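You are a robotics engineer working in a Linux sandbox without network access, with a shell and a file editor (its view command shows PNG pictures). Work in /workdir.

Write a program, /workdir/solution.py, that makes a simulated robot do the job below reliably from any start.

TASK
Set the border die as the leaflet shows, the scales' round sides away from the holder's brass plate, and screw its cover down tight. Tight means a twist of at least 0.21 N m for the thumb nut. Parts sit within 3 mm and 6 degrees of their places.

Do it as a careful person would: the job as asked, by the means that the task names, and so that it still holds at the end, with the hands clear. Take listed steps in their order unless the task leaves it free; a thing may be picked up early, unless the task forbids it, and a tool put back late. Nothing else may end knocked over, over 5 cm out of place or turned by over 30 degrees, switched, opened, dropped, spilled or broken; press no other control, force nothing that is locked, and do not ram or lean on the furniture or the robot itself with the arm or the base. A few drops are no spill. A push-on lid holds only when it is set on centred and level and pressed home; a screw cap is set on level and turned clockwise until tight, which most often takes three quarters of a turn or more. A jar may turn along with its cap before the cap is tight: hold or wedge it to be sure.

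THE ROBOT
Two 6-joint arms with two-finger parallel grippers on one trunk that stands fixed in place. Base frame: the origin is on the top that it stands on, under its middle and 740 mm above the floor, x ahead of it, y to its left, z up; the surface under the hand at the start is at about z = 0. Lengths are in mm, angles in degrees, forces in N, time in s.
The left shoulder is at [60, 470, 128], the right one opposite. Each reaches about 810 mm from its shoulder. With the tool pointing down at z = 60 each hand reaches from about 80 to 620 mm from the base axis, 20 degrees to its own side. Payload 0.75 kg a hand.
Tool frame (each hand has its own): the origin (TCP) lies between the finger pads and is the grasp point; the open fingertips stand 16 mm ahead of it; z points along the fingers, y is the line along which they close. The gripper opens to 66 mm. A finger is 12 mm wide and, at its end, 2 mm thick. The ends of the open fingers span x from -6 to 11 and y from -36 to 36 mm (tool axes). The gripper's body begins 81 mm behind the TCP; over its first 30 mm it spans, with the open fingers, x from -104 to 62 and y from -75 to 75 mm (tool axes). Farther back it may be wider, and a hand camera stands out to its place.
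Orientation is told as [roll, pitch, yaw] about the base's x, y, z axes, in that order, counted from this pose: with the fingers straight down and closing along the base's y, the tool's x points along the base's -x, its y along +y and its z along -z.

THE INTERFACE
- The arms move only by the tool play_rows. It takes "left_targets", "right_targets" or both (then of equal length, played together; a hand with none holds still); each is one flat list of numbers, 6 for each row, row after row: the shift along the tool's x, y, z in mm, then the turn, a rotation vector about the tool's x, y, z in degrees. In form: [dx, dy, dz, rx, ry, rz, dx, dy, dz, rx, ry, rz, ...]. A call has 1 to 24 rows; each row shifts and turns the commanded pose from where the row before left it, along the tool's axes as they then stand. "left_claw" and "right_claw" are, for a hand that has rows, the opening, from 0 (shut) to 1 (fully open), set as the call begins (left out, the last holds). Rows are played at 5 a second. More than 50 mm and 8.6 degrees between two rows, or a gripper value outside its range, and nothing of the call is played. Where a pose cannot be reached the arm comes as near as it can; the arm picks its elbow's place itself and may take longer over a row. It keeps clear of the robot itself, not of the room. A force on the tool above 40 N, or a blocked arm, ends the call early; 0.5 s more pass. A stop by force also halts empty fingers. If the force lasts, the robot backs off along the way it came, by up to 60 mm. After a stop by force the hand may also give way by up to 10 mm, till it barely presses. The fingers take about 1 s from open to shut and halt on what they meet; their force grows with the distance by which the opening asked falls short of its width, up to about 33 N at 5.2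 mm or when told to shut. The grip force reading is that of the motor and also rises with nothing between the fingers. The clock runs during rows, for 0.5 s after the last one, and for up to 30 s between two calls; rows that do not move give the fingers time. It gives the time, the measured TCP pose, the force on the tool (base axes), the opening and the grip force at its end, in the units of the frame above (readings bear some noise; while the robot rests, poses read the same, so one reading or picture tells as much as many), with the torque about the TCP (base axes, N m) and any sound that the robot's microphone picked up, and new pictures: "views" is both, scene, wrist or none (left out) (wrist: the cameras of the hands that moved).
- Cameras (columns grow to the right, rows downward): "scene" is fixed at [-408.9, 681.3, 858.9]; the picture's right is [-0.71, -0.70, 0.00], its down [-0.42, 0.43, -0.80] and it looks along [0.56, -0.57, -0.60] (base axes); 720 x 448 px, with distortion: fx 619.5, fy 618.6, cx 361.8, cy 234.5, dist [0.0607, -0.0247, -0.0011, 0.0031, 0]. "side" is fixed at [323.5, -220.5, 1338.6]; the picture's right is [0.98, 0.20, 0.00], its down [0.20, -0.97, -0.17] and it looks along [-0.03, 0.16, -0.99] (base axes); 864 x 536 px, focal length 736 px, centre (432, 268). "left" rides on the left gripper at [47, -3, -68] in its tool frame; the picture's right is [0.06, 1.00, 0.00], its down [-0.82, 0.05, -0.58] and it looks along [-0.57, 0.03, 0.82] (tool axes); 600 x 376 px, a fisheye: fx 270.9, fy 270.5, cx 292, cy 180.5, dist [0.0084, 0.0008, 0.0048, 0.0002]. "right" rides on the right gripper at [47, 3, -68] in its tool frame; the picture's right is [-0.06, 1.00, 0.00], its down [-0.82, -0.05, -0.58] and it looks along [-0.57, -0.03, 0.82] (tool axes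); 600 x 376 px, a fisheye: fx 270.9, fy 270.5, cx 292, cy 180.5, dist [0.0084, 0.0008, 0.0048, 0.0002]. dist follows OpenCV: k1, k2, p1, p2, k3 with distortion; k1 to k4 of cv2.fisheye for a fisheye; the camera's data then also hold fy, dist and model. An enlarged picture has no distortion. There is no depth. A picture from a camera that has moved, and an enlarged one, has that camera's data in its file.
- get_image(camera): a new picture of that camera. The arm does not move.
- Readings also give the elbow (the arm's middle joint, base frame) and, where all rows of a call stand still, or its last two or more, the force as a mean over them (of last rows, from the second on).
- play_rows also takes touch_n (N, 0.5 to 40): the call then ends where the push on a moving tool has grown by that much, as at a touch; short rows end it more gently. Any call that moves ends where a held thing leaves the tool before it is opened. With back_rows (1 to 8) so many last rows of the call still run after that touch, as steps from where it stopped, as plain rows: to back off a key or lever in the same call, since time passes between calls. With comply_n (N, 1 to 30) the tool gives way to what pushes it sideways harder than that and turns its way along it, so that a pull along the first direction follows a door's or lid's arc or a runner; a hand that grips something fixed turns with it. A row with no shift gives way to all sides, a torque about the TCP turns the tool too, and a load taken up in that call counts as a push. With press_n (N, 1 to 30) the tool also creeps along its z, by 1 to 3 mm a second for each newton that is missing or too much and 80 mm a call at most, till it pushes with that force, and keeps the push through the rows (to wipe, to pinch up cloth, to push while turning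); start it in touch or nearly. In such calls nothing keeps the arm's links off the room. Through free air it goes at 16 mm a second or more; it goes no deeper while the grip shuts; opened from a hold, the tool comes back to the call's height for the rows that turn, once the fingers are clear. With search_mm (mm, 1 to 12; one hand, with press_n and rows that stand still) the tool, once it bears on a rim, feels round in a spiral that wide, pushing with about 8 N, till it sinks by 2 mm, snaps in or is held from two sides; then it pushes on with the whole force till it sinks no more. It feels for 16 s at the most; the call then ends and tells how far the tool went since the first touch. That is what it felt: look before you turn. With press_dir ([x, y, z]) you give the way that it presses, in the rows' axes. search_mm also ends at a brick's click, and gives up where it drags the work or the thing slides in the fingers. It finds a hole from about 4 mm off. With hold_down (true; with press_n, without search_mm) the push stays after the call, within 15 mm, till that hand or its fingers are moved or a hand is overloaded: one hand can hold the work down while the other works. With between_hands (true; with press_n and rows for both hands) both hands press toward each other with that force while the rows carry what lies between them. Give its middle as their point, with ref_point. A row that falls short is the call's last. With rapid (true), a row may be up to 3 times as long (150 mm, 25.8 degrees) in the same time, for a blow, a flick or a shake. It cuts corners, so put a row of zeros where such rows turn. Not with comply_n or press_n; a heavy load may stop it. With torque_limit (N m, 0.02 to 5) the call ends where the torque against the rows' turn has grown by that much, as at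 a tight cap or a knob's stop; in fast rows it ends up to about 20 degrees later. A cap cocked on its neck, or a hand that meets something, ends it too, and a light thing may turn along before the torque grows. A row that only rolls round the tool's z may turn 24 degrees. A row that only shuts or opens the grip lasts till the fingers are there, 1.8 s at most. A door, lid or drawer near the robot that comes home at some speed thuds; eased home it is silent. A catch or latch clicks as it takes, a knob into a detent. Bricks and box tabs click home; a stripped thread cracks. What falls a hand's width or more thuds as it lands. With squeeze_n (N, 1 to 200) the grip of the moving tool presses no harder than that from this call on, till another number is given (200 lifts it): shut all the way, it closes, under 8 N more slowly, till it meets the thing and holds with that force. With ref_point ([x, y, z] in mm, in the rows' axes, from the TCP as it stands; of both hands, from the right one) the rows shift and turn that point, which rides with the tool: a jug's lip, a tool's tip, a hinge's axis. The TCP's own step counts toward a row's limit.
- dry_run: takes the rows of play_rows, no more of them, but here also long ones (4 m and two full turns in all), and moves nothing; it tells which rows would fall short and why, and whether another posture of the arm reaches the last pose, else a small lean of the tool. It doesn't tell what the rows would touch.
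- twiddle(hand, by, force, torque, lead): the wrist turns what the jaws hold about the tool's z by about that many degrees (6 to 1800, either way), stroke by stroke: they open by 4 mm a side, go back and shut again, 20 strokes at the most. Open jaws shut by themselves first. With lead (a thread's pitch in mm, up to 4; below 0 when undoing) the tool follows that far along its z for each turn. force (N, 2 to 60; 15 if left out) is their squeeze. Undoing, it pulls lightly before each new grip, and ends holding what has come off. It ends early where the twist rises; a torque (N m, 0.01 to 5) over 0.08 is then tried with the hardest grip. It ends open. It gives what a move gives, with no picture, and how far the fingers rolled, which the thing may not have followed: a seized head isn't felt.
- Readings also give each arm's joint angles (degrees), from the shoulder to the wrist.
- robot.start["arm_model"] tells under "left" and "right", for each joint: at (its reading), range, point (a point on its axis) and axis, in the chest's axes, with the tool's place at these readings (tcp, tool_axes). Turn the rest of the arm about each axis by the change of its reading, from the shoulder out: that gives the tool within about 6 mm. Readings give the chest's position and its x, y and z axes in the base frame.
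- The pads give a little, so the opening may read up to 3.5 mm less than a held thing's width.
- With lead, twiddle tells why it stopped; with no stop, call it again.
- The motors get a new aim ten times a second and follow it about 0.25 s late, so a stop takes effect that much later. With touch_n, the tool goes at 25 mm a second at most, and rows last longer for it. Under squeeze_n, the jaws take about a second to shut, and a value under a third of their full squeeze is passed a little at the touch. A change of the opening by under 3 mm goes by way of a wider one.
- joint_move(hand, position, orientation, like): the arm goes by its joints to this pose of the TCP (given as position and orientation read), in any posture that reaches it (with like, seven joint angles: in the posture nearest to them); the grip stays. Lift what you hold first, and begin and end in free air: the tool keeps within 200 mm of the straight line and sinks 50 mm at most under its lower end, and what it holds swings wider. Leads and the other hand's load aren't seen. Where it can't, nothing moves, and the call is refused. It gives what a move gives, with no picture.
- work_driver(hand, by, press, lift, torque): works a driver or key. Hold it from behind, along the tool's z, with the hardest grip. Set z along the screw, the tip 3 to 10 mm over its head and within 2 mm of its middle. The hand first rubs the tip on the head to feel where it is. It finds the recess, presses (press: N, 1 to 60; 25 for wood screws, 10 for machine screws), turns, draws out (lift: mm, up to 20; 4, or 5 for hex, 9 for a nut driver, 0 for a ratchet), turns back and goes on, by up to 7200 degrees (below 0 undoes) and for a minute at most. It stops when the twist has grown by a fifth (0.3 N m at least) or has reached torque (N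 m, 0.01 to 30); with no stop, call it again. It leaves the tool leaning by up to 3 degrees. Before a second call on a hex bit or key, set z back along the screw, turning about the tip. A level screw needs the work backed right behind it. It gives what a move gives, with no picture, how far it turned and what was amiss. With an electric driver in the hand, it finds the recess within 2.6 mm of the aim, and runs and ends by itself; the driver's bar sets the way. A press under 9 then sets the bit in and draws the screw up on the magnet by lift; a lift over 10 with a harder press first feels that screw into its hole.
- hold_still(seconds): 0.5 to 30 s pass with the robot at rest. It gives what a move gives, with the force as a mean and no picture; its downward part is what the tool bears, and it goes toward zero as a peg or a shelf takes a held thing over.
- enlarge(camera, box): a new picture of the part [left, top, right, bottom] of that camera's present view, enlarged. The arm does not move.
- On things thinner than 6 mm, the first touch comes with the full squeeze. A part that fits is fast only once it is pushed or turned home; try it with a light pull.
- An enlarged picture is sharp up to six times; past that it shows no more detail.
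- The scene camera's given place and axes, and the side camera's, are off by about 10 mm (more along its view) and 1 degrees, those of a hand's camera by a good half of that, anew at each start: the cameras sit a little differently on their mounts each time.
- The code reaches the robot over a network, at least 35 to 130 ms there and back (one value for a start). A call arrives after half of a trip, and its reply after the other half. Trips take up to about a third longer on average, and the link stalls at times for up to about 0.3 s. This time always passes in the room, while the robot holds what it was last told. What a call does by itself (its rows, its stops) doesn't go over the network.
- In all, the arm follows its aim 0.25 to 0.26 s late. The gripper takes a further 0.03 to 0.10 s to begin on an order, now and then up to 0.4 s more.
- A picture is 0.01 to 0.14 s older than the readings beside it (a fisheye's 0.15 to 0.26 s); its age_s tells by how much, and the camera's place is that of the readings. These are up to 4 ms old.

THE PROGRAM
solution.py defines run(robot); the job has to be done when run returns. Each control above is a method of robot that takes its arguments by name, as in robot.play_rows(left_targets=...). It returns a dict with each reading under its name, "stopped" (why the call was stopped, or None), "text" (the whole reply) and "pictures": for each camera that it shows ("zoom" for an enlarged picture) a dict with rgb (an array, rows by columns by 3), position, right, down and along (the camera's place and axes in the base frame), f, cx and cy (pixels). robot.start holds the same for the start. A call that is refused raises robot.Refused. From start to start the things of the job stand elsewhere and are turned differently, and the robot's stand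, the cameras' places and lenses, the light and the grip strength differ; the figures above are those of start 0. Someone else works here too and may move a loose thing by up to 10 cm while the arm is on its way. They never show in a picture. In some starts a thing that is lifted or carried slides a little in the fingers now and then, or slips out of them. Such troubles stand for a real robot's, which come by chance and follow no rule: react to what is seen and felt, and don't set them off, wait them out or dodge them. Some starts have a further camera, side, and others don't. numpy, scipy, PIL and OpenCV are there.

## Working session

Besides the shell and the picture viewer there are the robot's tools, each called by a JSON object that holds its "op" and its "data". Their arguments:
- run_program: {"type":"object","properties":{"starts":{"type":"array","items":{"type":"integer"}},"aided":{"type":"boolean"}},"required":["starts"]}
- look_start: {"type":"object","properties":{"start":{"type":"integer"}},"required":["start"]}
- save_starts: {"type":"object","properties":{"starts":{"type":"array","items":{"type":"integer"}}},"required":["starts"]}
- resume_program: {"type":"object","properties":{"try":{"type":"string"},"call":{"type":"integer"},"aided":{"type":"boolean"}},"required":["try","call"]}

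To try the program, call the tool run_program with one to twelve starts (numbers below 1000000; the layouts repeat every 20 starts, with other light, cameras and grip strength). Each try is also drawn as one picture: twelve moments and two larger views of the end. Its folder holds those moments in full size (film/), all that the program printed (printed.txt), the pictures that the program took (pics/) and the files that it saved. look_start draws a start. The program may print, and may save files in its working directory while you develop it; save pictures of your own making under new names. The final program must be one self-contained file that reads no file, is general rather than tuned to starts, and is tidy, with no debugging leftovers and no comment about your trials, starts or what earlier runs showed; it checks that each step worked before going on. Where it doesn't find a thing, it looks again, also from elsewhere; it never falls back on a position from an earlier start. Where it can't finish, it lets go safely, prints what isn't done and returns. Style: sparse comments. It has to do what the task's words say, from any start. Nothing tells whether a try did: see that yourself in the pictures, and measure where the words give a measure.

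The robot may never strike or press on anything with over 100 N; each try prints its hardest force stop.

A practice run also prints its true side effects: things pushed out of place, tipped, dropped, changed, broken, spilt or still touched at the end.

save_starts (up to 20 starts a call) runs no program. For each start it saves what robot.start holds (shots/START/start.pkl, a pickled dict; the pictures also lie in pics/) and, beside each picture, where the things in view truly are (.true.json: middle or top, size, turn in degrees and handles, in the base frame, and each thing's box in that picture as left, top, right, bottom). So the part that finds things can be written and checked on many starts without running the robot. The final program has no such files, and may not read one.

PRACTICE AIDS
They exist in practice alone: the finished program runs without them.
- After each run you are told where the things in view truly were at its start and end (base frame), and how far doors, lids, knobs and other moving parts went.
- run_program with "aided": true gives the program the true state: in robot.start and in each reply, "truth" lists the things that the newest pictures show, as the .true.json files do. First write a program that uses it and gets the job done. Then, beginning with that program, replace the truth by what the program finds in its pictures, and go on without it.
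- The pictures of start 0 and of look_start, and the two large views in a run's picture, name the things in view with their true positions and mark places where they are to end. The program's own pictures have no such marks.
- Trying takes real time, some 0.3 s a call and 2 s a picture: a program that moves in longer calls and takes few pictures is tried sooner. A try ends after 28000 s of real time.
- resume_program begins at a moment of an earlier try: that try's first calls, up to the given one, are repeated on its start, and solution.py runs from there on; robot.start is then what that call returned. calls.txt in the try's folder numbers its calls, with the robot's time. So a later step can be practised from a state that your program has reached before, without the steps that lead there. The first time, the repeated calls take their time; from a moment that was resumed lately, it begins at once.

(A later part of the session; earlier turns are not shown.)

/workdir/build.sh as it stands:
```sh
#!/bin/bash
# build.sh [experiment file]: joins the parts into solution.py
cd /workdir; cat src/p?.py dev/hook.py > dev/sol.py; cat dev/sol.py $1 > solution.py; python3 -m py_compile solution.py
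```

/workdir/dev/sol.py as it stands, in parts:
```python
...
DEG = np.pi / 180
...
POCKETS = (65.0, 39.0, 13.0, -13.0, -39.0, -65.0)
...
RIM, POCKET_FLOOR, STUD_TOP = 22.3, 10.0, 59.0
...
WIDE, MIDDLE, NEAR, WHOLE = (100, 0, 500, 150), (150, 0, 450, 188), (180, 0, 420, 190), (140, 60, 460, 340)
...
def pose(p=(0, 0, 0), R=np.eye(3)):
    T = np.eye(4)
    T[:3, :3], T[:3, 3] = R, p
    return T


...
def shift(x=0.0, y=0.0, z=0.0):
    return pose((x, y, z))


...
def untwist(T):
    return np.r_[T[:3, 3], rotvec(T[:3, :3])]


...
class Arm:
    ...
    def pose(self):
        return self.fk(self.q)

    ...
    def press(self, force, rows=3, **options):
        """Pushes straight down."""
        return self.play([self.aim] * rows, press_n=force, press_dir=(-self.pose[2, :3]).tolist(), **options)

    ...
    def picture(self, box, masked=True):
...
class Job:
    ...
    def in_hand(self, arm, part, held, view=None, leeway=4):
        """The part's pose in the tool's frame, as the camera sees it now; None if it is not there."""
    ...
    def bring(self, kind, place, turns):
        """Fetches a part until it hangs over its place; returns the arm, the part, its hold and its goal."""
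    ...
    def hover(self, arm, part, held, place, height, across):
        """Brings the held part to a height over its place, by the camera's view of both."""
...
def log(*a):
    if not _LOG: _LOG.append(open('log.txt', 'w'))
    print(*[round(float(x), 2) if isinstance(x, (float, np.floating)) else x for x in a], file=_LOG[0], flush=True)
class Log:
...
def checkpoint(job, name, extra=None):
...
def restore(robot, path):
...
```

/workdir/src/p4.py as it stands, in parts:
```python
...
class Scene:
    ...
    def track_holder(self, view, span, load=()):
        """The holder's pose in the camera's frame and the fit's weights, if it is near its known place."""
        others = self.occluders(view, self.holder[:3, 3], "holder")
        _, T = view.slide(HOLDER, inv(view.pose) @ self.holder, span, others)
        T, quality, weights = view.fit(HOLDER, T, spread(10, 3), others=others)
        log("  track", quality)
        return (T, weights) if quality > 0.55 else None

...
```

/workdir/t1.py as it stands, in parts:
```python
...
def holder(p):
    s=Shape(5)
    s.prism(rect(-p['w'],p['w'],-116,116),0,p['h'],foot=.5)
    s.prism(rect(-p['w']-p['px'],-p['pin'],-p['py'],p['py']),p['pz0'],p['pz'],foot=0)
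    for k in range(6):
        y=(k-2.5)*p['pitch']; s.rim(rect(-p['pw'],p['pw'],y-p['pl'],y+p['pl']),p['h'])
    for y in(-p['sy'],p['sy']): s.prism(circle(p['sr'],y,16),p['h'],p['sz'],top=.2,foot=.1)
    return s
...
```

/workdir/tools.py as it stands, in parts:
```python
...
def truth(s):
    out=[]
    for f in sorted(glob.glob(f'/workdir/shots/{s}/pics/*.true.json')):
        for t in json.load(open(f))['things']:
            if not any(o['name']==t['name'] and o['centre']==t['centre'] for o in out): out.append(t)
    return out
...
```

```bash
cd /workdir; cat src/p4.py
```

```text
# ---------------------------------------------------------------- the scene

def rests(tilts, headings, rolls):
    return [rot(h * DEG * EZ) @ rot(t * DEG * EX) @ rot(r * DEG * EZ) for t in tilts for h in headings for r in rolls]


DIE_RESTS = (rests([0], range(0, 90, 10), [0]), rests([90], range(0, 360, 10), [0]),
             rests([35, 58, 73, 107], range(0, 360, 15), [0, 30, 60]))
NUT_RESTS = rests([70, 90], range(0, 360, 20), [0]) + rests([180], [0], [0])
COUNTS = {"cover": 1, "red": 2, "blue": 2, "green": 1, "yellow": 1, "tumbler": 8, "nut": 2}
LEAST = {"cover": 0.6, "tumbler": 0.55, "nut": 0.62}
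BOARD_COLOUR = np.array([1.0, 0.94, 0.68])


class Part:
    """A thing that was found. `place` is its pose in the holder's frame once it has been set."""

    def __init__(self, kind, where, quality):
        self.kind, self.shape, self.quality, self.place = kind, SHAPES[kind], quality, None
        R = where[:3, :3]
        if tilt(where) < (3 if kind == "cover" else 8) * DEG:
            R = rot(heading(where) * EZ * (kind != "nut"))
        elif kind == "nut":
            across = unit(np.cross(EZ + 0.01 * EX, R[:, 2]))
            R = np.c_[across, np.cross(R[:, 2], across), R[:, 2]]
        self.pose = pose(apply(where, self.shape.middle) - R @ self.shape.middle, R)

    @property
    def middle(self):
        return apply(self.pose, self.shape.middle)


def moved(planes, T):
    normals = planes[:, :3] @ T[:3, :3].T
    return np.c_[normals, planes[:, 3] + normals @ T[:3, 3]]


def level(T):
    return pose(T[:3, 3], rot(heading(T) * EZ))


def reaches(scale):
    return np.maximum(np.array([2, 1.5, 1, 0.7, 0.5, 0.3]) * scale, 1)


def looks_like(view, kind, T):
    """Brass for the cover and a tumbler's rim, bare steel for a nut."""
    if kind == "nut":
        red, _, blue = view.colour(apply(T, corners(circle(8, 0, 12), 17, 24)))
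        return 0.55 < blue / red < 1.2
    bars = np.linspace(rect(-14, 14, -100, 100)[:2], rect(-14, 14, -100, 100)[:1:-1], 15).reshape(-1, 2)
    red, _, blue = view.colour(apply(T, corners(bars, COVER_TOP) if kind == "cover" else corners(circle(23), 58)))
    return blue / red < 0.56


class Scene:
    def __init__(self):
        self.holder, self.board, self.parts, self.ghosts = None, None, [], []
        self.fixed = [solid(square(4000), -100, 0), solid(circle(60, 0, 8), 0, 900)]

    def move_holder(self, T):
        self.holder = T
        for part in self.parts:
            if part.place is not None:
                part.pose = T @ part.place

    def occluders(self, view, point, kind=None):
        """The things near a point, as they lie in a camera's frame, but for a part of this kind right there."""
        things = [(p.shape, p.pose) for p in self.parts if p.kind != kind or norm(p.middle - point) > 45]
        things += [(HOLDER, self.holder)] * (kind != "holder")
        return [(shape, inv(view.pose) @ T) for shape, T in things
                if norm(apply(T, shape.middle) - point) < shape.radius + (170 if kind in ("holder", "cover") else 70)]

    def obstacles(self, without=None):
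        things = [(p.shape, p.pose) for p in self.parts if p is not without]
        things += [] if self.holder is None else [(HOLDER, self.holder)]
        return self.fixed + [moved(planes, T) for shape, T in things for planes in shape.solids]

    def floor(self, point):
        return BOARD_TOP if self.outside_board(point) < 0 else 0.0

    def outside_board(self, point):
        return (self.board[:-2, :2] @ point[:2] - self.board[:-2, 3]).max()

    def supports(self, point):
        outside, local = self.outside_board(point), abs(apply(inv(self.holder), point))
        heights = [0.0] * int(outside > -25) + [BOARD_TOP] * int(outside < 25)
        return heights + [BOARD_TOP + POCKET_FLOOR, BOARD_TOP + RIM] * int(local[0] < 35 and local[1] < 125)

    def inside_holder(self, point):
        return (abs(apply(inv(self.holder), point)) < [33, 125, RIM + 3]).all()

    def plausible(self, view, point):
        """Whether a loose part can be seen there, and not just one that is drawn on the leaflet."""
        return (40 < point[0] < 600 and abs(point[1]) < 650 and norm(point - view.pose[:3, 3]) < 420
                and not hidden(self.fixed[3:], view.pose[:3, 3], point + np.outer([-25, 0, 25], EY), -8).any())

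    def track_holder(self, view, span, load=()):
        """The holder's pose in the camera's frame and the fit's weights, if it is near its known place."""
        others = self.occluders(view, self.holder[:3, 3], "holder")
        _, T = view.slide(HOLDER, inv(view.pose) @ self.holder, span, others)
        T, quality, weights = view.fit(HOLDER, T, spread(10, 3), others=others)
        log("  track", quality)
        return (T, weights) if quality > 0.55 else None

    def search_holder(self, view, load=()):
        fits = []
        for guess in view.sweep(HOLDER, BOARD_TOP, rests([0], range(0, 180, 3), [0]), 0.6):
            for flip in (0, np.pi):
                T = guess @ turn(flip * EZ)
                others = [(p.shape, T @ p.place) for p in self.parts if p.place is not None]
                T, quality, weights = view.fit(HOLDER, T, spread(20, 5), (8, 6, 6, 4, 3, 2, 1.5, 1, 1), others)
                plate, plain = (view.colour(apply(T, corners(rect(x - 2, x + 2, -25, 25), RIM))) for x in (-21, 21))
                if plate[0] / plate[2] > 1.15 * plain[0] / plain[2]:
                    fits.append((quality, T, weights))
        quality, T, weights = max(fits, key=lambda f: f[0], default=(0, None, None))
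        log("  search holder", quality)
        return (T, weights) if quality > 0.55 else None

    def map_out(self, views):
        """Finds the board and the leaflet's foot in a mosaic of the views."""
        X = np.stack(np.meshgrid(np.arange(60, 620, 2.0), np.arange(-520, 520, 2.0), 5, indexing="ij"), -1)[:, :, 0]
        votes = np.zeros((3, *X.shape[:2]))
        for view in views:
            u = view.project(X)
            h, s, v = cv2.split(cv2.remap(view.hsv, u.astype(np.float32), None, cv2.INTER_NEAREST))
            weight = view.shows(u.reshape(-1, 2)).reshape(h.shape) / norm(X - view.pose[:3, 3], axis=2) ** 6
            board = (abs(h - 52) < 13) & (s > 0.2) & (s < 0.52)
            paper = (s < 0.17) & (v > 0.8 * np.median(v[board & (weight > 0)] if board.any() else v))
            votes += weight * np.array([board, paper, ~board & ~paper])
        board, paper = (cv2.morphologyEx((votes[k] > 0.5 * votes.sum(0)).astype(np.uint8), cv2.MORPH_OPEN,
                                         np.ones(size)) for k, size in ((0, (11, 11)), (1, (2, 5))))
        outlines = cv2.findContours(board, cv2.RETR_EXTERNAL, cv2.CHAIN_APPROX_SIMPLE)[0]
        if not outlines:
            raise Trouble("the work board was not found")
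        box = cv2.boxPoints(cv2.minAreaRect(max(outlines, key=cv2.contourArea)))[::-1, ::-1] * 2 + X[0, 0, :2]
        self.board = solid(box, -50, BOARD_TOP)
        self.board[:4, 3] += 4
        self.fixed = self.fixed[:2] + [self.board]
        paper[X[..., 0] < box[:, 0].max() - 20] = 0
        columns = np.flatnonzero(paper.any(0))
        foot = X[paper.argmax(0)[columns], columns, :2]
        log("board", box.ravel())
        if len(foot) > 60:
            lines = [(slope, x) for slope in np.arange(-0.25, 0.25, 0.01) for x in np.arange(400, 600, 2)]
            slope, x = max(lines, key=lambda line: (abs(foot @ [1, -line[0]] - line[1]) < 3).sum())
            foot = foot[abs(foot @ [1, -slope] - x) < 4]
            foot = max(np.split(foot, np.flatnonzero(np.diff(foot[:, 1]) > 60) + 1), key=len)
            (slope, x), ends = np.polyfit(foot[:, 1], foot[:, 0], 1), np.percentile(foot[:, 1], [1, 99]) + [-12, 12]
            stand = np.array([[-0.892, 0, 0.452, 3], [1, 0, 0, 250], [0, 1, 0, ends[1]], [0, -1, 0, -ends[0]],
                              [0, 0, 1, 275]])
            self.fixed.append(moved(stand, pose([x, 0, 5], rot(-slope * EZ))))
            log("leaflet", x, slope / DEG, ends)

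    def find_dies(self, view, kind, near):
        shape, centre = SHAPES[kind], HEAD.mean(0)
        for outline in view.patches(kind):
            moments = cv2.moments(outline)
            u = np.array([moments["m10"], moments["m01"]]) / moments["m00"]
            point = view.on_plane(u, 35)
            scale = view.f / apply(inv(view.pose), point)[2]
            if not (110 < moments["m00"] / scale ** 2 < 1300 and self.plausible(view, view.on_plane(u, 25))
                    and (near is None or norm(point - near) < 70)):
                continue
            fits, others = [], self.occluders(view, point, kind)
            for group, bonus, count in zip(DIE_RESTS, (0.05, 0.03, 0), (8, 16, 40)):
                guesses = [inv(view.pose) @ pose(view.on_plane(u, z - lowest(shape, R) + R[2] @ centre) - R @ centre, R)
                           for R in group for z in self.supports(point)]
                guesses.sort(key=lambda T: -view.overlap(apply(T, HEAD), outline))
                slid = [view.slide(shape, T, int(2.5 * scale) + 1, others) for T in guesses[:count]]
                slid.sort(key=lambda s: -s[0] * view.paint(kind, s[1], others))
                for _, T in slid[:3]:
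                    T, quality, _ = view.fit(shape, view.spin(kind, T), spread(3, [3, 3, 6]), reaches(scale), others)
                    T = view.spin(kind, T, others)
                    agreement = view.paint(kind, T, others) * min(1, view.overlap(apply(T, HEAD), outline) + 0.2)
                    fits.append((np.sqrt(quality * agreement * min(1, 1.5 * view.in_sight(shape, T, others))) + bonus, T))
                if max(f[0] for f in fits) > 0.9:
                    break
            quality, T = max(fits, key=lambda f: f[0])
            yield Part(kind, view.pose @ T, quality)

    def find_plain(self, view, kind, near, thorough):
        """Nuts, tumblers and the cover, which are told by their outlines."""
        shape = SHAPES[kind]
        if kind == "cover":
            guesses = view.sweep(shape, BOARD_TOP + 8, rests([0], range(0, 180, 3), [0]), 0.6)
        elif kind == "tumbler":
            guesses = view.sweep(shape, 0, [np.eye(3)], 0.7, 3, 3, 10)
        else:
            guesses = view.sweep(shape, 6, [np.eye(3)], 1.0, 4, 2, 8, near)
            if thorough:
                guesses += view.sweep(shape, 6, NUT_RESTS, 1.0, 4, 1, 21, near)
        for guess in guesses:
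            point = apply(view.pose @ guess, shape.middle)
            if not self.plausible(view, point) or near is not None and norm(point - near) > 70:
                continue
            R, scale = (view.pose @ guess)[:3, :3], view.f / apply(guess, shape.middle)[2]
            fits, others = [], self.occluders(view, point, kind)
            for z in self.supports(point)[:3] + [BOARD_TOP + 8] * (kind == "cover"):
                middle = view.on_plane(view.project(point), z - lowest(shape, R) + R[2] @ shape.middle)
                _, T = view.slide(shape, inv(view.pose) @ pose(middle - R @ shape.middle, R), int(3 * scale), others)
                fits.append(view.fit(shape, T, spread(3, [3, 3, 6]), reaches(scale), others)[:2])
            T, quality = max(fits, key=lambda f: f[1])
            if looks_like(view, kind, T) and not self.inside_holder(apply(view.pose @ T, shape.middle)):
                yield Part(kind, view.pose @ T, quality * min(1, 1.4 * view.in_sight(shape, T, others)))

    def find(self, view, kind, near=None, thorough=True):
        found = self.find_dies(view, kind, near) if kind in HUES else self.find_plain(view, kind, near, thorough)
        return sorted(found, key=lambda p: -p.quality)

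    def confirm(self, part, views):
        """A part's quality over all the views that should show it."""
        scores = [0.8 * part.quality]
        for view in views:
            T, others = inv(view.pose) @ part.pose, self.occluders(view, part.middle, part.kind)
            if self.plausible(view, part.middle) and view.in_sight(part.shape, T, others) > 0.7:
                scale = view.f / apply(T, part.shape.middle)[2]
                _, T = view.slide(part.shape, T, int(6 * scale), others)
                scores.append(view.fit(part.shape, T, spread(3, 3), reaches(scale)[2:], others)[1])
        return np.mean(scores)

    def take_stock(self, views):
        """Replaces the loose parts with what the views show; returns the kinds of which one is missing."""
        self.parts, missing = [p for p in self.parts if p.place is not None], []
        for kind, count in COUNTS.items():
            for thorough in (False, True):
                need = count - sum(p.kind == kind for p in self.parts)
                if need == 0 or thorough and kind != "nut":
                    continue
                found = [p for view in views for p in self.find(view, kind, None, thorough) if p.quality > 0.5]
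                for part in found * (kind not in HUES):
                    part.quality = self.confirm(part, views)
                for part in sorted(found, key=lambda p: -p.quality):
                    taken = [p.middle for p in self.parts if p.kind != "cover" or kind == "cover"]
                    taken += [point for k, point in self.ghosts if k == kind]
                    if need and part.quality > LEAST.get(kind, 0.7) - 0.12 * thorough and all(
                            norm(point - part.middle) > (20 if kind in HUES else 26) for point in taken):
                        self.parts.append(part)
                        need -= 1
                        log("found", kind, part.quality, part.middle, tilt(part.pose) / DEG, heading(part.pose) / DEG)
            if kind != "tumbler" and sum(p.kind == kind for p in self.parts) < count:
                missing.append(kind)
        return missing
```

```bash
cd /workdir; cat src/p5.py; cat tools.py calls.py show.py lg.sh
```

```text
# ---------------------------------------------------------------- planning

STANDOFF = 52  # how far back along the fingers a grip is looked at and left


class Grip:
    """A pose of the tool in a part's frame, leaning about the line on which the fingers close."""

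    def __init__(self, kind, spin, lean, shallow=False):
        height, self.width, depth = {"nut": (19.5, 29.5, 4.5), "cover": (4.5, 37.8, 6.5)}.get(kind, (35, 15.7, 8))
        depth = 2.5 if shallow else min(depth, 4) if abs(lean) > 15 else depth
        centred = kind == "nut" and lean == 0  # a nut is twirled about the tool's own axis
        self.pose = pose([0, 0, height], rot(spin * DEG * EZ) @ DOWN @ rot(lean * DEG * EY)) @ shift(
            x=0 if centred else -3, z=depth - 16)
        self.lean, self.final = abs(lean), centred if kind == "nut" else abs(lean) <= 15
        self.cost = 1.5 * shallow + 0.5 * (lean != 0)


LEANS = (0, *range(15, 181, 15), *range(-15, -180, -15))
GRIPS = {kind: [Grip(kind, spin, lean) for spin in range(0, 360, 90) for lean in LEANS] for kind in HUES} | {
    "nut": [Grip("nut", spin, lean) for spin in range(0, 360, 30) for lean in (LEANS if spin % 90 == 0 else [0])],
    "cover": [Grip("cover", spin, lean, shallow) for spin in (90, 270) for lean in (0, 15, -15) for shallow in (0, 1)]}


def clearance(solids, points, margins=0.0):
    return min(((planes[:, :3] @ points.T - planes[:, 3:]).max(0) - margins).min() for planes in solids)


class Move:
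    def __init__(self, cost, arm=None, grip=None, target=None, final=False):
        self.cost, self.arm, self.grip, self.target, self.final = cost, arm, grip, target, final


class Planner:
    """Chooses how a part is gripped, and where it is set down if no grip takes it straight to a goal."""

    def __init__(self, scene, arms, part, goals):
        self.scene, self.arms, self.part, self.goals = scene, arms, part, goals
        self.solids, self.grips = scene.obstacles(without=part), GRIPS[part.kind]
        self.points = hand_points(self.grips[0].width + 11)
        self.margins = 0.5 + 0.05 * (16 - self.points[:, 2]).clip(0, 160)
        self.efforts, self.finishes = {}, {}

    def effort(self, arm, tool):
        """How awkward a pose of the open hand is, with the ways to and from it."""
        key = arm.name, np.round(tool[:3] * [20, 20, 20, 1]).astype(int).tobytes()
        if key not in self.efforts:
            self.efforts[key], lean, postures = np.inf, np.arccos(np.clip(-tool[2, 2], -1, 1)) / DEG, []
            for T in (shift(z=STANDOFF) @ tool, tool, tool @ shift(z=-STANDOFF)):
                postures.append(arm.ik(T) if lean < 76 else None)
                if postures[-1] is None:
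                    return np.inf
            gap = min(clearance(self.solids, apply(tool @ shift(z=-back), self.points), self.margins) + 0.05 * back
                      for back in (0, 14, 30))
            if gap > -2.5:
                stretch = max(0, 40 - min(q[2] for q in postures) / DEG) / 12
                roll = max(0, abs(postures[1][5]) / DEG - 150) / 20
                steep = (lean / 25) ** 2 + 0.6 * max(0, lean - 50)
                self.efforts[key] = steep + max(0, 4 - gap) ** 2 / 3 + stretch + roll
        return self.efforts[key]

    def finish(self, arm, grip):
        """The cheapest move to a goal with this grip."""
        if (arm, grip) not in self.finishes:
            moves, holder = [Move(np.inf)], self.scene.holder
            for goal in self.goals * grip.final:
                tool = goal @ grip.pose
                if self.part.kind == "nut":  # the camera, on the tool's x side, should see the holder
                    blind = 1 - unit(holder[:3, 3] - goal[:3, 3]) @ tool[:3, 0]
                elif abs(tool[:3, 1] @ holder[:3, 0]) > 0.9:
                    blind = 0.5 * (tool[:3, 0] @ holder[:3, 1] > 0)
                else:
                    continue
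                moves.append(Move(self.effort(arm, tool) + blind, arm, grip, goal, True))
            self.finishes[arm, grip] = min(moves, key=lambda m: m.cost)
        return self.finishes[arm, grip]

    def onward(self, place):
        """What it will cost to go on from a place where the part is set down."""
        upright = tilt(place) < 0.1
        grips = [(arm, grip) for arm in self.arms for grip in self.grips if (grip.final if upright else grip.lean == 45)]
        return min(self.effort(arm, place @ grip.pose) + grip.cost + (self.finish(arm, grip).cost if upright else 0)
                   for arm, grip in grips if not upright or self.finish(arm, grip).cost < np.inf)

    def spots(self):
        """Free, flat places, the handiest first."""
        ring = corners(np.r_[circle(34, 0, 16), circle(18, 0, 8)], 6, 30)
        points = [np.array([x, y, self.scene.floor(np.array([x, y]))]) for x in range(130, 400, 15)
                  for y in range(-240, 241, 30) if abs(self.scene.outside_board(np.array([x, y]))) > 24]
        points.sort(key=lambda p: norm(p - self.goals[0][:3, 3]) + norm(p - self.part.middle) / 4 + abs(p[1]) / 2)
        return (p for p in points if clearance(self.solids, ring + p) > 3)

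    def relay(self, picks, turns):
        best, since = Move(np.inf), 0
        for spot in self.spots():
            for R in turns:
                place = pose(spot - lowest(self.part.shape, R) * EZ * (R[2, 2] < 0.9), R)
                cost, arm, grip = min(((c + self.effort(a, place @ g.pose), a, g) for c, a, g in picks),
                                      key=lambda m: m[0])
                if cost < best.cost:
                    cost += self.onward(place) + 0.3 * since
                    best = Move(cost, arm, grip, place) if cost < best.cost else best
            since += best.cost < np.inf
            if since > 7:
                break
        return best

    def best(self):
        part = self.part
        bottom = min(apply(part.pose, part.shape.points), key=lambda p: p[2])
        start = shift(z=np.clip(self.scene.floor(bottom) - bottom[2], 0, 6)) @ part.pose
        picks = []
        for arm in self.arms:
            for grip in self.grips:
                cost = self.effort(arm, start @ grip.pose) + grip.cost
                if cost < np.inf:
                    way = untwist(inv(arm.pose) @ start @ grip.pose @ shift(z=-STANDOFF))
                    picks.append((cost + 1.2 * (norm(way[:3]) > 30 or norm(way[3:]) > 14 * DEG), arm, grip))
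        picks.sort(key=lambda p: p[0])
        if not picks or not any(self.finish(a, g).cost < np.inf for a in self.arms for g in self.grips):
            raise Trouble(f"no way was found to grip or set the {part.kind} part")
        cost, arm, grip = min(((c + self.finish(a, g).cost, a, g) for c, a, g in picks), key=lambda m: m[0])
        moves = [Move(cost, arm, grip, self.finish(arm, grip).target, True)]
        if cost > 9 and part.kind != "cover":
            moves.append(self.relay([p for p in picks if p[2].lean <= 75][:8] or picks[:1], STANDING))
            moves[-1].cost += 5
            if min(m.cost for m in moves) > 25 and tilt(part.pose) > 0.3:
                moves.append(self.relay(picks[:4], LYING[part.kind == "nut"]))
                moves[-1].cost += 18
        move = min(moves, key=lambda m: m.cost)
        if move.cost == np.inf:
            raise Trouble(f"no way was found to bring the {part.kind} part to its place")
        return move


STANDING = rests([0], range(0, 360, 30), [0])
LYING = [rests([lean], range(0, 360, 45), range(0, 360, 90)) for lean in (90, 70)]
import pickle, json, glob, numpy as np, cv2
def load(s): return pickle.load(open(f'/workdir/shots/{s}/start.pkl','rb'))
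def truth(s):
    out=[]
    for f in sorted(glob.glob(f'/workdir/shots/{s}/pics/*.true.json')):
        for t in json.load(open(f))['things']:
            if not any(o['name']==t['name'] and o['centre']==t['centre'] for o in out): out.append(t)
    return out
def save(name,rgb): cv2.imwrite('/workdir/v/'+name, np.ascontiguousarray(rgb[...,::-1]) if rgb.ndim==3 else rgb)
def tile(ims,n):
    h=max(i.shape[0] for i in ims); w=max(i.shape[1] for i in ims)
    rows=(len(ims)+n-1)//n
    o=np.zeros((rows*h,n*w,3),np.uint8)
    for k,i in enumerate(ims):
        if i.ndim==2: i=np.dstack([i]*3)
        o[k//n*h:k//n*h+i.shape[0],k%n*w:k%n*w+i.shape[1]]=i
    return o
import sys; sys.path.insert(0,'/workdir/dev')
from base import readlog
def pics(run):
    return [(i,c,p) for i,(n,kw,r) in enumerate(readlog(run)) for c,p in r.get('pictures',{}).items()]
def lab(im,t):
    im=im.copy(); cv2.putText(im,str(t),(4,16),0,.5,(255,255,0),1,cv2.LINE_AA); return im
def overlay(v,items,centre=None,half=40,k=5):
    """items: (shape, T in the camera frame)"""
    im=v.rgb
    if centre is None: x0=y0=0; im=cv2.resize(im,None,fx=k,fy=k,interpolation=cv2.INTER_CUBIC)
    else:
        x0,y0=(np.array(centre)-half).astype(int); M=np.array([[1,0,-x0],[0,1,-y0]],float)
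        im=cv2.resize(cv2.warpAffine(im,M,(2*half,2*half)),None,fx=k,fy=k,interpolation=cv2.INTER_CUBIC)
    for S,T in items:
        t=v.samples(S,T); u=v.pixel(t[:,:3]@T[:3,:3].T+T[:3,3])
        for p in (u-[x0,y0]+.5)*k: cv2.circle(im,(int(p[0]),int(p[1])),1,(0,255,255),-1)
    return im
import sys; from tools import *
run=glob.glob('runs/'+sys.argv[1]+'*')[0]; a,b=int(sys.argv[2]),int(sys.argv[3]); only=sys.argv[4] if len(sys.argv)>4 else None
last=0
for i,(nm,kw,r) in enumerate(readlog(run)):
    t=r.get('t',last)
    if a<=i<=b and (only is None or only in kw or only==nm):
        h='right' if 'right_targets' in kw or kw.get('hand')=='right' or kw.get('camera')=='right' else 'left'
        extra=[l for l in r.get('text','').split('\n') if not l.startswith(('left_','right_','chest','t:','truth','left joints','right joints'))]
        print(i,nm,round(t-last,1),{k:v for k,v in kw.items() if 'targets' not in k and k not in('position','orientation','like','press_dir','hand','camera')},r.get(h+'_position'),r.get(h+'_orientation'),r.get(h+'_force'),r.get(h+'_width'),' '.join(extra)[:230] if nm!='enlarge' else '')
    last=t
import sys; from tools import *
run=glob.glob('runs/'+sys.argv[1]+'*')[0]; want=[int(x) for x in sys.argv[2].split(',')]; n=int(sys.argv[3]) if len(sys.argv)>3 else 3
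sc=float(sys.argv[4]) if len(sys.argv)>4 else 1
ims=[]
for i,(nm,kw,r) in enumerate(readlog(run)):
    if i in want:
        for c,p in r.get('pictures',{}).items(): ims.append(lab(cv2.resize(p['rgb'],None,fx=sc,fy=sc,interpolation=cv2.INTER_AREA),i))
save('s.png',tile(ims,n))
#!/bin/bash
# lg.sh RUN [grep -v pattern]
cat /workdir/runs/$1*/log.txt | grep -v "${2:-settle\|\[pic\|  go \|  track}" | sed 's/  */ /g; s/\[ /[/g; s/ \]/]/g; s/; the commanded pose is now the measured one//g; s/stopped in row//g' | cut -c1-${3:-230}
```

```bash
cd /workdir; sed -n '/checkpoint ready/,$p' runs/011_start24/log.txt | head -90 | cut -c1-220; ls runs/011_start24 | head -30
```

```text
== checkpoint ready 58 cpu 16.4
plan red left 1.2 0 True [294.24  96.74  22.12] 0.0
  go left [0] -10.76 [239.21 170.25 106.22]
  [pic 60]
  look red 0.98 [ 1.35  0.08 -0.2 ] 0.0 158.89
plan red left 0.0 0 True [294.24  96.74  22.12] 0.0
   settle [0.21 1.33 1.37] [ 0.03 -0.05 -0.37]
   settle [-0.68 -0.71  1.05] [-0.28  0.05 -0.22]
  [pic 63]
  held 0.87 1 [-0.58 -1.87  0.27 -0.32  0.79  0.59]
  grip 15.1 32.8
  [pic 66]
  held 0.91 1 [-0.25 -0.35  2.41 -0.06 -0.26  0.34]
  go left [6] 0.25 [293.9   99.7   91.08]
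  [pic 69]
  [pic 70]
  held 0.91 1 [-0.9   0.03  1.05  0.15  0.83  0.19]
  track 0.86
  holder [ 0.43 -0.41  0.11  0.09 -0.01  0.21]
   settle [-2.26  0.5   2.55] [-0.44  0.24 -0.74]
   settle [0.83 0.93 1.3 ] [-0.02 -0.02 -0.07]
   settle [-0.4  -1.17  1.21] [-0.24 -0.13  0.03]
   settle [ 0.46 -1.29  0.84] [-0.23 -0.33 -0.08]
   settle [-1.15 -0.19 -0.33] [ 0.06  0.18 -0.07]
   settle [ 1.32 -1.41 -0.45] [-0.23 -0.43 -0.09]
   settle [-0.37  0.37 -0.19] [ 0.16 -0.02 -0.07]
  sunk [-0.02 -3.   10.07 -1.6  -0.78 -1.3 ] ['chest position: [0.0, 0.0, 128.0]', 'chest axes: [[1.0, 0.0, 0.0001], [0.0, 1.0, 0.0], [-0.0001, 0.0, 1.0]]']
  go left [5] -1.32 [294.12  98.38  92.23]
  [pic 81]
  [pic 82]
  held 0.9 1 [-0.24 -0.09  0.33 -0.39  0.01  0.35]
  track 0.85
  holder [ 0.63 -1.49  0.43 -0.56  0.23  0.13]
   settle [-0.36  0.92  5.07] [-0.02  0.68 -0.55]
   settle [ 1.43 -0.32  0.69] [-0.16 -0.05  0.06]
   settle [-0.04  0.41 -0.49] [ 0.12 -0.04  0.16]
  sunk [ 0.73 -3.03  9.14 -1.73 -0.61 -1.18] ['chest position: [0.0, 0.0, 128.0]', 'chest axes: [[1.0, 0.0, 0.0001], [0.0, 1.0, 0.0], [-0.0001, 0.0, 1.0]]']
  go left [5] -2.0 [294.51  96.65  92.99]
  [pic 89]
  [pic 90]
  held 0.9 1 [ 0.05 -0.07 -0.19 -0.33 -0.08 -0.06]
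  track 0.84
  holder [-1.03  1.23 -0.37 -0.31  0.36 -0.01]
   settle [ 0.45 -1.83  7.41] [0.13 0.47 0.09]
   settle [ 0.33 -0.95  2.3 ] [-0.19 -0.13  0.12]
   settle [ 0.01 -1.64 -0.01] [-0.3  -0.02  0.1 ]
   settle [-0.93  0.89 -1.51] [0.2  0.09 0.11]
   settle [-0.07 -0.09 -0.9 ] [ 0.   -0.01  0.11]
  sunk [ 0.38 -3.04  9.79 -1.6  -0.92 -0.02] ['chest position: [0.0, 0.0, 128.0]', 'chest axes: [[1.0, 0.0, 0.0001], [0.0, 1.0, 0.0], [-0.0001, 0.0, 1.0]]']
  go left [5] -2.0 [293.41  97.92  92.43]
  [pic 99]
  [pic 100]
  held 0.9 1 [-0.04 -0.06 -0.02 -0.17  0.08  0.02]
  track 0.84
  holder [ 0.32  0.13  0.28  0.19 -0.14 -0.13]
   settle [-1.28  0.1   5.88] [ 0.08  0.26 -0.1 ]
   settle [0.38 0.05 0.55] [0.03 0.06 0.04]
  sunk [ 0.71 -4.54  9.5  -1.72 -0.59 -1.5 ] ['chest position: [0.0, 0.0, 128.0]', 'chest axes: [[1.0, 0.0, 0.0001], [0.0, 1.0, 0.0], [-0.0001, 0.0, 1.0]]']
TROUBLE the red die did not go into its pocket
  go left [0] -4.9 [427.13 102.66 224.39]
  [pic 108]
  go left [0] -67.87 [252.13 102.66 224.39]
  [pic 110]
  go left [0] -97.11 [252.13 272.66 224.39]
  [pic 112]
  go left [0] -61.66 [442.13 272.66 224.39]
  [pic 114]
  go left [0] -66.26 [290. 420. 270.]
  go right [0] -79.55 [412.28 -65.9  222.26]
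  [pic 117]
  go right [0] -81.23 [254.44 -43.48 221.4 ]
  [pic 119]
  go right [0] -91.96 [ 254.44 -213.48  221.4 ]
  [pic 121]
  go right [0] -36.16 [ 444.44 -213.48  221.4 ]
  [pic 123]
  track 0.86
  holder [-0.16  0.22 -0.31  0.04 -0.3  -0.19]
found cover 0.87 [401.72  32.05  23.36] 0.0 0.05
found red 0.96 [211.89 -71.16  24.97] 0.0 -146.35
found red 0.9 [283.66  93.3   49.04] 70.92 -1.09
found blue 0.97 [ 328.36 -186.76   35.4 ] 0.0 73.89
found blue 0.97 [351.23 137.5   35.83] 0.0 78.11
found green 0.96 [ 434.77 -182.15   34.49] 0.0 30.72
found yellow 0.95 [214.18 218.97  35.2 ] 0.0 11.92
found tumbler 0.73 [ 305.21 -413.24   29.69] 0.0 0.15
found tumbler 0.67 [ 224.99 -412.01   28.1 ] 0.0 0.63
found tumbler 0.64 [ 228.78 -326.16   30.71] 0.0 0.19
found nut 0.77 [354.2  212.57  21.13] 0.0 0.0
found nut 0.73 [ 454.41 -256.52   11.32] 0.0 0.0
calls.txt
ck_ready_58.pkl
ck_step0_230.pkl
film
film.png
log.pkl
log.txt
pics
printed.txt
solution.py
survey.pkl
```

```bash
cd /workdir; python3 calls.py 011 70 82; python3 show.py 011 69,70,81,82 2 0.9; cat dev/x3.py
```

```text
70 enlarge 0.0 {'box': [180, 0, 420, 190]} None None None None 
71 play_rows 2.1 {} [293.7, 99.0, 87.9] [2.5, 0.6, 92.9] [-2.1, 3.4, -2.8] 15.1 
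72 play_rows 1.8 {} [292.4, 97.1, 87.8] [2.4, 0.8, 93.0] [-1.1, 1.3, -0.8] 15.1 
73 play_rows 1.7 {} [293.1, 97.0, 87.4] [2.2, 0.8, 92.9] [0.2, -2.0, -0.4] 15.1 
74 play_rows 1.8 {} [291.9, 97.8, 86.3] [2.7, 0.5, 92.9] [-1.1, 0.9, -2.2] 15.1 
75 play_rows 1.8 {} [293.9, 96.9, 86.1] [2.1, 0.8, 92.9] [2.8, -2.7, -0.3] 15.1 
76 play_rows 1.8 {} [292.5, 98.3, 86.4] [2.5, 0.4, 92.9] [0.8, -1.0, -1.3] 15.1 
77 play_rows 18.0 {'press_n': 10, 'search_mm': 3} [292.5, 96.5, 80.3] [1.7, 2.2, 91.8] [-2.7, 1.8, 5.8] 15.1 the left tool went since the first touch: [-1.9, 0.7, -0.2]
78 play_rows 2.5 {} [291.6, 102.4, 86.3] [3.1, -0.2, 92.6] [-1.1, 0.9, -3.3] 15.1 
79 joint_move 0.9 {} [292.3, 100.7, 93.7] [2.5, 0.9, 92.4] [-0.1, -0.8, -4.4] 15.1 
80 play_rows 3.9 {} [292.8, 99.7, 92.3] [3.0, 0.4, 92.8] [-0.4, 0.5, -1.0] 15.1 
81 enlarge 0.0 {'box': [100, 0, 500, 150]} None None None None 
82 enlarge 0.0 {'box': [180, 0, 420, 190]} None None None None 
def brief(r): return [l for l in r['text'].split('\n') if not l.startswith(('right_','chest','truth','left_elbow','left_joint'))]
def run(robot):
    robot=Log(robot); job=Job(robot); a=job.arms[0]
    job.park(job.arms[1]); a.measure_friction(); job.calibrate_arm(a)
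    keep('cal',(a.offset,a.mount,a.sag,a.lag,job.holder))
    H=job.holder; log('holder',H[:3,3])
    def U(T): return untwist(T)/[1,1,1,DEG,DEG,DEG]
    def go(T,claw=None):
        up=a.pose.copy(); up[2,3]=max(up[2,3],125); over=T.copy(); over[2,3]=max(T[2,3],125)
        a.follow(a.line(up)+[a.ik(over),a.ik(T)],claw=claw)
    for kind,xy,yaw,k in (('red',(241,171),158,0),('blue',(351,136),83,1),('yellow',(214,217),103,3)):
        S=SHAPES[kind]; P=pose([*xy,12],rot(EZ*yaw*DEG))
        G=pose([0,0,43],rot(EZ*np.pi/2)@DOWN)@shift(x=-3)
        if kind!='red' or 0: P=P@turn(EZ*-np.pi)
        if a.ik(P@G) is None: P=P@turn(EZ*-np.pi); flip=1
        else: flip=0
        go(P@G@shift(z=-55),claw=45); v=a.picture(NEAR)
        for spin in (0,1,2,3):
            _,T=v.slide(S,inv(v.pose)@P@turn(EZ*spin*np.pi/2),40); T,ql,W=v.fit(S,T,spread([8,8,8],[2,2,15]))
            log(kind,flip,spin,ql,U(inv(P@turn(EZ*spin*np.pi/2))@v.pose@T))
            if spin==0: P2=v.pose@T
        P=pose(P2[:3,3],rot(EZ*heading(P2)))
        a.settle(P@G@shift(z=-35),1.5); a.follow(a.line(P@G),10,touch_n=8); a.settle(P@G,1.2)
        a.grip(0); log('grip',a.width,a.reply['left_gripper_force'],U(inv(P@G)@a.pose))
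        a.follow(a.line(shift(z=60)@a.pose),20); a.sync()
        v=a.picture(NEAR); _,T=v.slide(S,inv(a.mount)@inv(G),25); T,ql,W=v.fit(S,T,spread(3,4)); held=a.mount@T; log('held',ql,U(G@held))
        goal=H@shift(0,POCKETS[k],RIM+4)
        go(goal@inv(held)); a.settle(goal@inv(held),1.5)
        for it in range(2):
            v=a.picture(WIDE); T,ql,W=v.fit(S,inv(a.mount)@held,spread(3,4)); held=a.mount@T
            _,Th=v.slide(HOLDER,inv(v.pose)@H,10,[(S,T)]); Th,qh,W=v.fit(HOLDER,Th,spread(3,1),others=[(S,T)]); Hl=v.pose@Th
            log('over',ql,U(G@held),qh,U(inv(H)@Hl),'rel',U(inv(Hl@shift(0,POCKETS[k],RIM))@v.pose@T))
            if it==0: a.settle(Hl@shift(0,POCKETS[k],RIM+3)@inv(held),.6,1.5,held[:3,3])
        a.play([a.aim]*3,press_n=10,search_mm=3); log(*brief(a.reply)); log('after',U(inv(Hl@shift(0,POCKETS[k],0))@a.pose@held))
        a.aim=a.read-a.sag
        v=a.picture(WIDE); T,ql,W=v.fit(S,inv(a.mount)@held,spread(3,4)); log('slid',ql,U(inv(held)@a.mount@T))
        a.grip(28); log('open',U(inv(Hl@shift(0,POCKETS[k],0))@a.pose@held))
        a.follow(a.line(shift(z=50)@a.pose),12,learn=0); log('desync',(a.read-a.aim-a.sag)/DEG); a.sync()
        v=a.picture(WIDE); _,Th=v.slide(HOLDER,inv(v.pose)@H,10); Th,qh,W=v.fit(HOLDER,Th,spread(3,1))
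        _,T=v.slide(S,Th@shift(0,POCKETS[k],8),15,[(HOLDER,Th)]); T,ql,W=v.fit(S,T,spread(5,3),others=[(HOLDER,Th)]); log('set',qh,ql,U(inv(Th@shift(0,POCKETS[k],0))@T))
```

View /workdir/v/s.png

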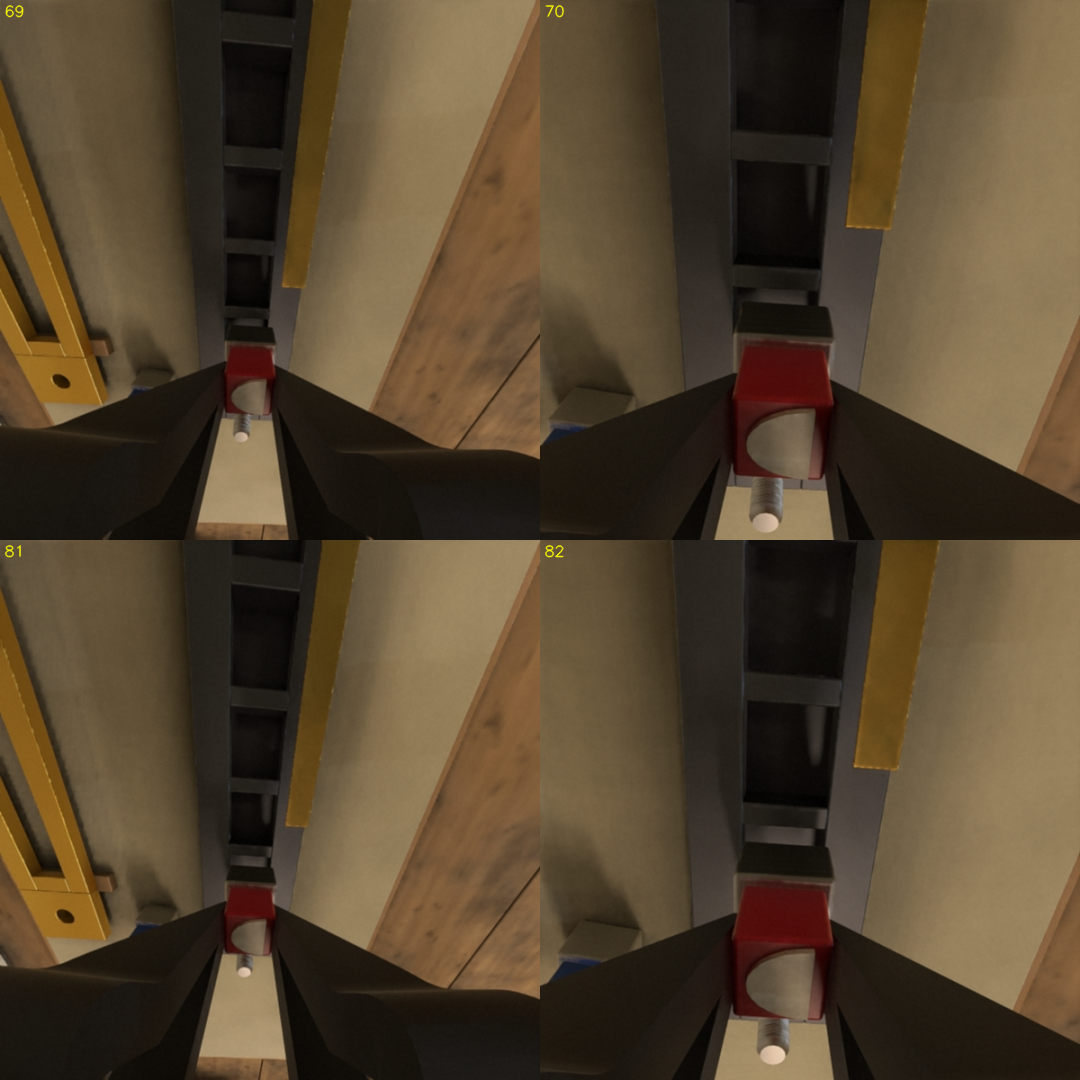

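```bash
cd /workdir; python3 - <<'E'
from tools import *
for t in truth(4)[:14]: print({k:v for k,v in t.items() if k!='box'})
E
python3 calls.py 010 0 200 press_n
```

```text
{'name': 'red scale die', 'centre': [211.0, -77.0, 35.0], 'size': [20.0, 20.0, 46.0], 'yaw': 126.0, 'tilt': 0, 'foot_top_z': [12.0, 58.0]}
{'name': 'blue ring die', 'centre': [351.0, 136.0, 35.0], 'size': [20.0, 20.0, 46.0], 'yaw': -7.0, 'tilt': 0, 'foot_top_z': [12.0, 58.0]}
{'name': 'green star die', 'centre': [436.0, -185.0, 35.0], 'size': [20.0, 20.0, 46.0], 'yaw': 121.0, 'tilt': 0, 'foot_top_z': [12.0, 58.0]}
{'name': 'yellow diamond die', 'centre': [214.0, 217.0, 35.0], 'size': [20.0, 20.0, 46.0], 'yaw': 103.0, 'tilt': 0, 'foot_top_z': [12.0, 58.0]}
{'name': 'blue ring die', 'centre': [328.0, -188.0, 35.0], 'size': [20.0, 20.0, 46.0], 'yaw': 164.0, 'tilt': 0, 'foot_top_z': [12.0, 58.0]}
{'name': 'red scale die', 'centre': [241.0, 171.0, 35.0], 'size': [20.0, 20.0, 46.0], 'yaw': 68.0, 'tilt': 0, 'foot_top_z': [12.0, 58.0]}
{'name': 'slotted cover', 'centre': [402.0, 30.0, 25.0], 'size': [228.0, 38.0, 9.0], 'yaw': -90.0, 'tilt': 0, 'foot_top_z': [20.0, 29.0]}
{'name': 'thumb nut', 'centre': [355.0, 210.0, 25.0], 'size': [30.0, 30.0, 26.0], 'yaw': -145.0, 'tilt': 0, 'foot_top_z': [12.0, 38.0]}
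{'name': 'thumb nut', 'centre': [454.0, -258.0, 13.0], 'size': [30.0, 30.0, 26.0], 'yaw': 102.0, 'tilt': 0, 'foot_top_z': [0.0, 26.0]}
{'name': 'die holder', 'centre': [294.0, 30.0, 42.0], 'size': [232.0, 50.0, 59.0], 'yaw': -90.0, 'tilt': 0, 'foot_top_z': [12.0, 71.0]}
{'name': 'cream work board', 'centre': [320.0, 30.0, 10.0], 'size': [560.0, 240.0, 20.0], 'yaw': -90.0, 'tilt': 0, 'foot_top_z': [0.0, 20.0]}
{'name': 'tumbler', 'centre': [306.0, -413.0, 29.0], 'size': [49.0, 47.0, 58.0], 'yaw': -90.0, 'tilt': 0, 'foot_top_z': [0.0, 58.0]}
{'name': 'tumbler', 'centre': [306.0, -332.0, 29.0], 'size': [49.0, 47.0, 58.0], 'yaw': -90.0, 'tilt': 0, 'foot_top_z': [0.0, 58.0]}
{'name': 'border die leaflet', 'centre': [575.0, 73.0, 133.0], 'size': [420.0, 193.0, 265.0], 'yaw': -93.0, 'tilt': 0, 'foot_top_z': [0.0, 265.0]}
38 play_rows 9.9 {'press_n': 10, 'search_mm': 3} [292.4, 101.2, 63.8] [0.4, 2.5, 93.1] [0.4, 0.0, 3.1] 15.4 the left tool went since the first touch: [-2.7, 2.2, -14.0] stopped in row 3 (left hand): it sank and bears again, or is held from two sides; the commanded pose is now the measured one
58 play_rows 10.0 {'press_n': 10, 'search_mm': 3} [292.5, 73.4, 66.2] [0.7, 1.3, 92.7] [0.7, -0.2, 1.5] 15.4 the left tool went since the first touch: [-1.8, 0.8, -13.5] stopped in row 3 (left hand): it sank and bears again, or is held from two sides; the commanded pose is now the measured one
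83 play_rows 20.4 {'press_n': 10, 'search_mm': 3} [296.2, 23.3, 38.6] [1.6, 1.5, 93.2] [-0.3, 1.6, 8.6] 0.0 the left tool went since the first touch: [0.0, -1.2, -3.0]
```

```bash
cd /workdir; cat > dev/x5.py <<'E'
def U(T): return untwist(T)/[1,1,1,DEG,DEG,DEG]
def tru(r,names=('red','holder')): return [(t['name'][:6],t['centre'],t.get('yaw'),t.get('tilt')) for t in r.get('truth',[]) if any(n in t['name'] for n in names) and abs(t['centre'][0]-295)<30]
def rel(job,arm,part,held,place):
    v=arm.picture(WIDE); h=job.in_hand(arm,part,held,v)
    part.pose=v.pose@inv(arm.mount)@h
    T,_=job.scene.track_holder(v,12)
    log('REL',U(inv(T@place)@inv(arm.mount)@h),'read',U(inv(job.scene.holder@place)@arm.pose@held))
    return h
def run(robot):
    robot=Log(robot); job,_=restore(robot,'011*/ck_ready_58.pkl'); robot.n=58
    arm,part,held,place=job.bring('red',shift(0,POCKETS[0],POCKET_FLOOR),[0])
    held=job.hover(arm,part,held,place,RIM-POCKET_FLOOR+4,0.9)
    checkpoint(job,'hover',(job.arms.index(arm),job.scene.parts.index(part),held,place))
    rel(job,arm,part,held,place); log(tru(robot.get_image(camera='left')))
    arm.press(2,6); log(arm.reply['left_force'])
    rel(job,arm,part,held,place); log(tru(robot.get_image(camera='left')))
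    arm.press(8,6); log(arm.reply['left_force'])
    rel(job,arm,part,held,place); log(tru(robot.get_image(camera='left')))
    arm.press(10,search_mm=7); log(arm.reply['left_force'])
    rel(job,arm,part,held,place); log(tru(robot.get_image(camera='left')))
E
./build.sh dev/x5.py
```

```text
(no output)
```

{"op": "resume_program", "data": {"try": "011_start24", "call": 58, "aided": true}}

```text
start 24: the program ran to its end; ended at 168 s after 26 calls; force stops 0; side effects: die is still touched; picture: runs/012_start24/film.png
truly, at the start (base frame, mm): red scale die middle [211.0, -77.0, 35.0], turned 126.0 degrees; blue ring die middle [351.0, 136.0, 35.0], turned -7.0 degrees; green star die middle [436.0, -185.0, 35.0], turned 121.0 degrees; yellow diamond die middle [214.0, 217.0, 35.0], turned 103.0 degrees; blue ring die middle [328.0, -188.0, 35.0], turned 164.0 degrees; red scale die middle [241.0, 171.0, 35.0], turned 68.0 degrees; slotted cover middle [402.0, 30.0, 25.0], turned -90.0 degrees; thumb nut middle [355.0, 210.0, 25.0], turned -145.0 degrees; thumb nut middle [454.0, -258.0, 13.0], turned 102.0 degrees; die holder middle [294.0, 30.0, 42.0], turned -90.0 degrees; cream work board middle [320.0, 30.0, 10.0], turned -90.0 degrees; tumbler middle [306.0, -332.0, 29.0], turned -90.0 degrees; tumbler middle [225.0, -332.0, 29.0], turned -90.0 degrees; border die leaflet middle [575.0, 73.0, 133.0], turned -93.0 degrees; tumbler middle [306.0, -413.0, 29.0], turned -90.0 degrees; tumbler middle [225.0, -413.0, 29.0], turned -90.0 degrees
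truly, at the end (base frame, mm): red scale die middle [211.0, -77.0, 35.0], turned 126.0 degrees; blue ring die middle [351.0, 136.0, 35.0], turned -7.0 degrees; green star die middle [436.0, -185.0, 35.0], turned 121.0 degrees; yellow diamond die middle [214.0, 217.0, 35.0], turned 103.0 degrees; blue ring die middle [328.0, -188.0, 35.0], turned 164.0 degrees; red scale die middle [293.0, 93.0, 58.0], turned -89.0 degrees; slotted cover middle [402.0, 30.0, 25.0], turned -90.0 degrees; thumb nut middle [355.0, 210.0, 25.0], turned -145.0 degrees; thumb nut middle [454.0, -258.0, 13.0], turned 102.0 degrees; die holder middle [294.0, 30.0, 42.0], turned -90.0 degrees; cream work board middle [320.0, 30.0, 10.0], turned -90.0 degrees; tumbler middle [306.0, -413.0, 29.0], turned -90.0 degrees; tumbler middle [225.0, -413.0, 29.0], turned -90.0 degrees; tumbler middle [306.0, -494.0, 29.0], turned -90.0 degrees; tumbler middle [306.0, -332.0, 29.0], turned -90.0 degrees; tumbler middle [225.0, -494.0, 29.0], turned -90.0 degrees
```

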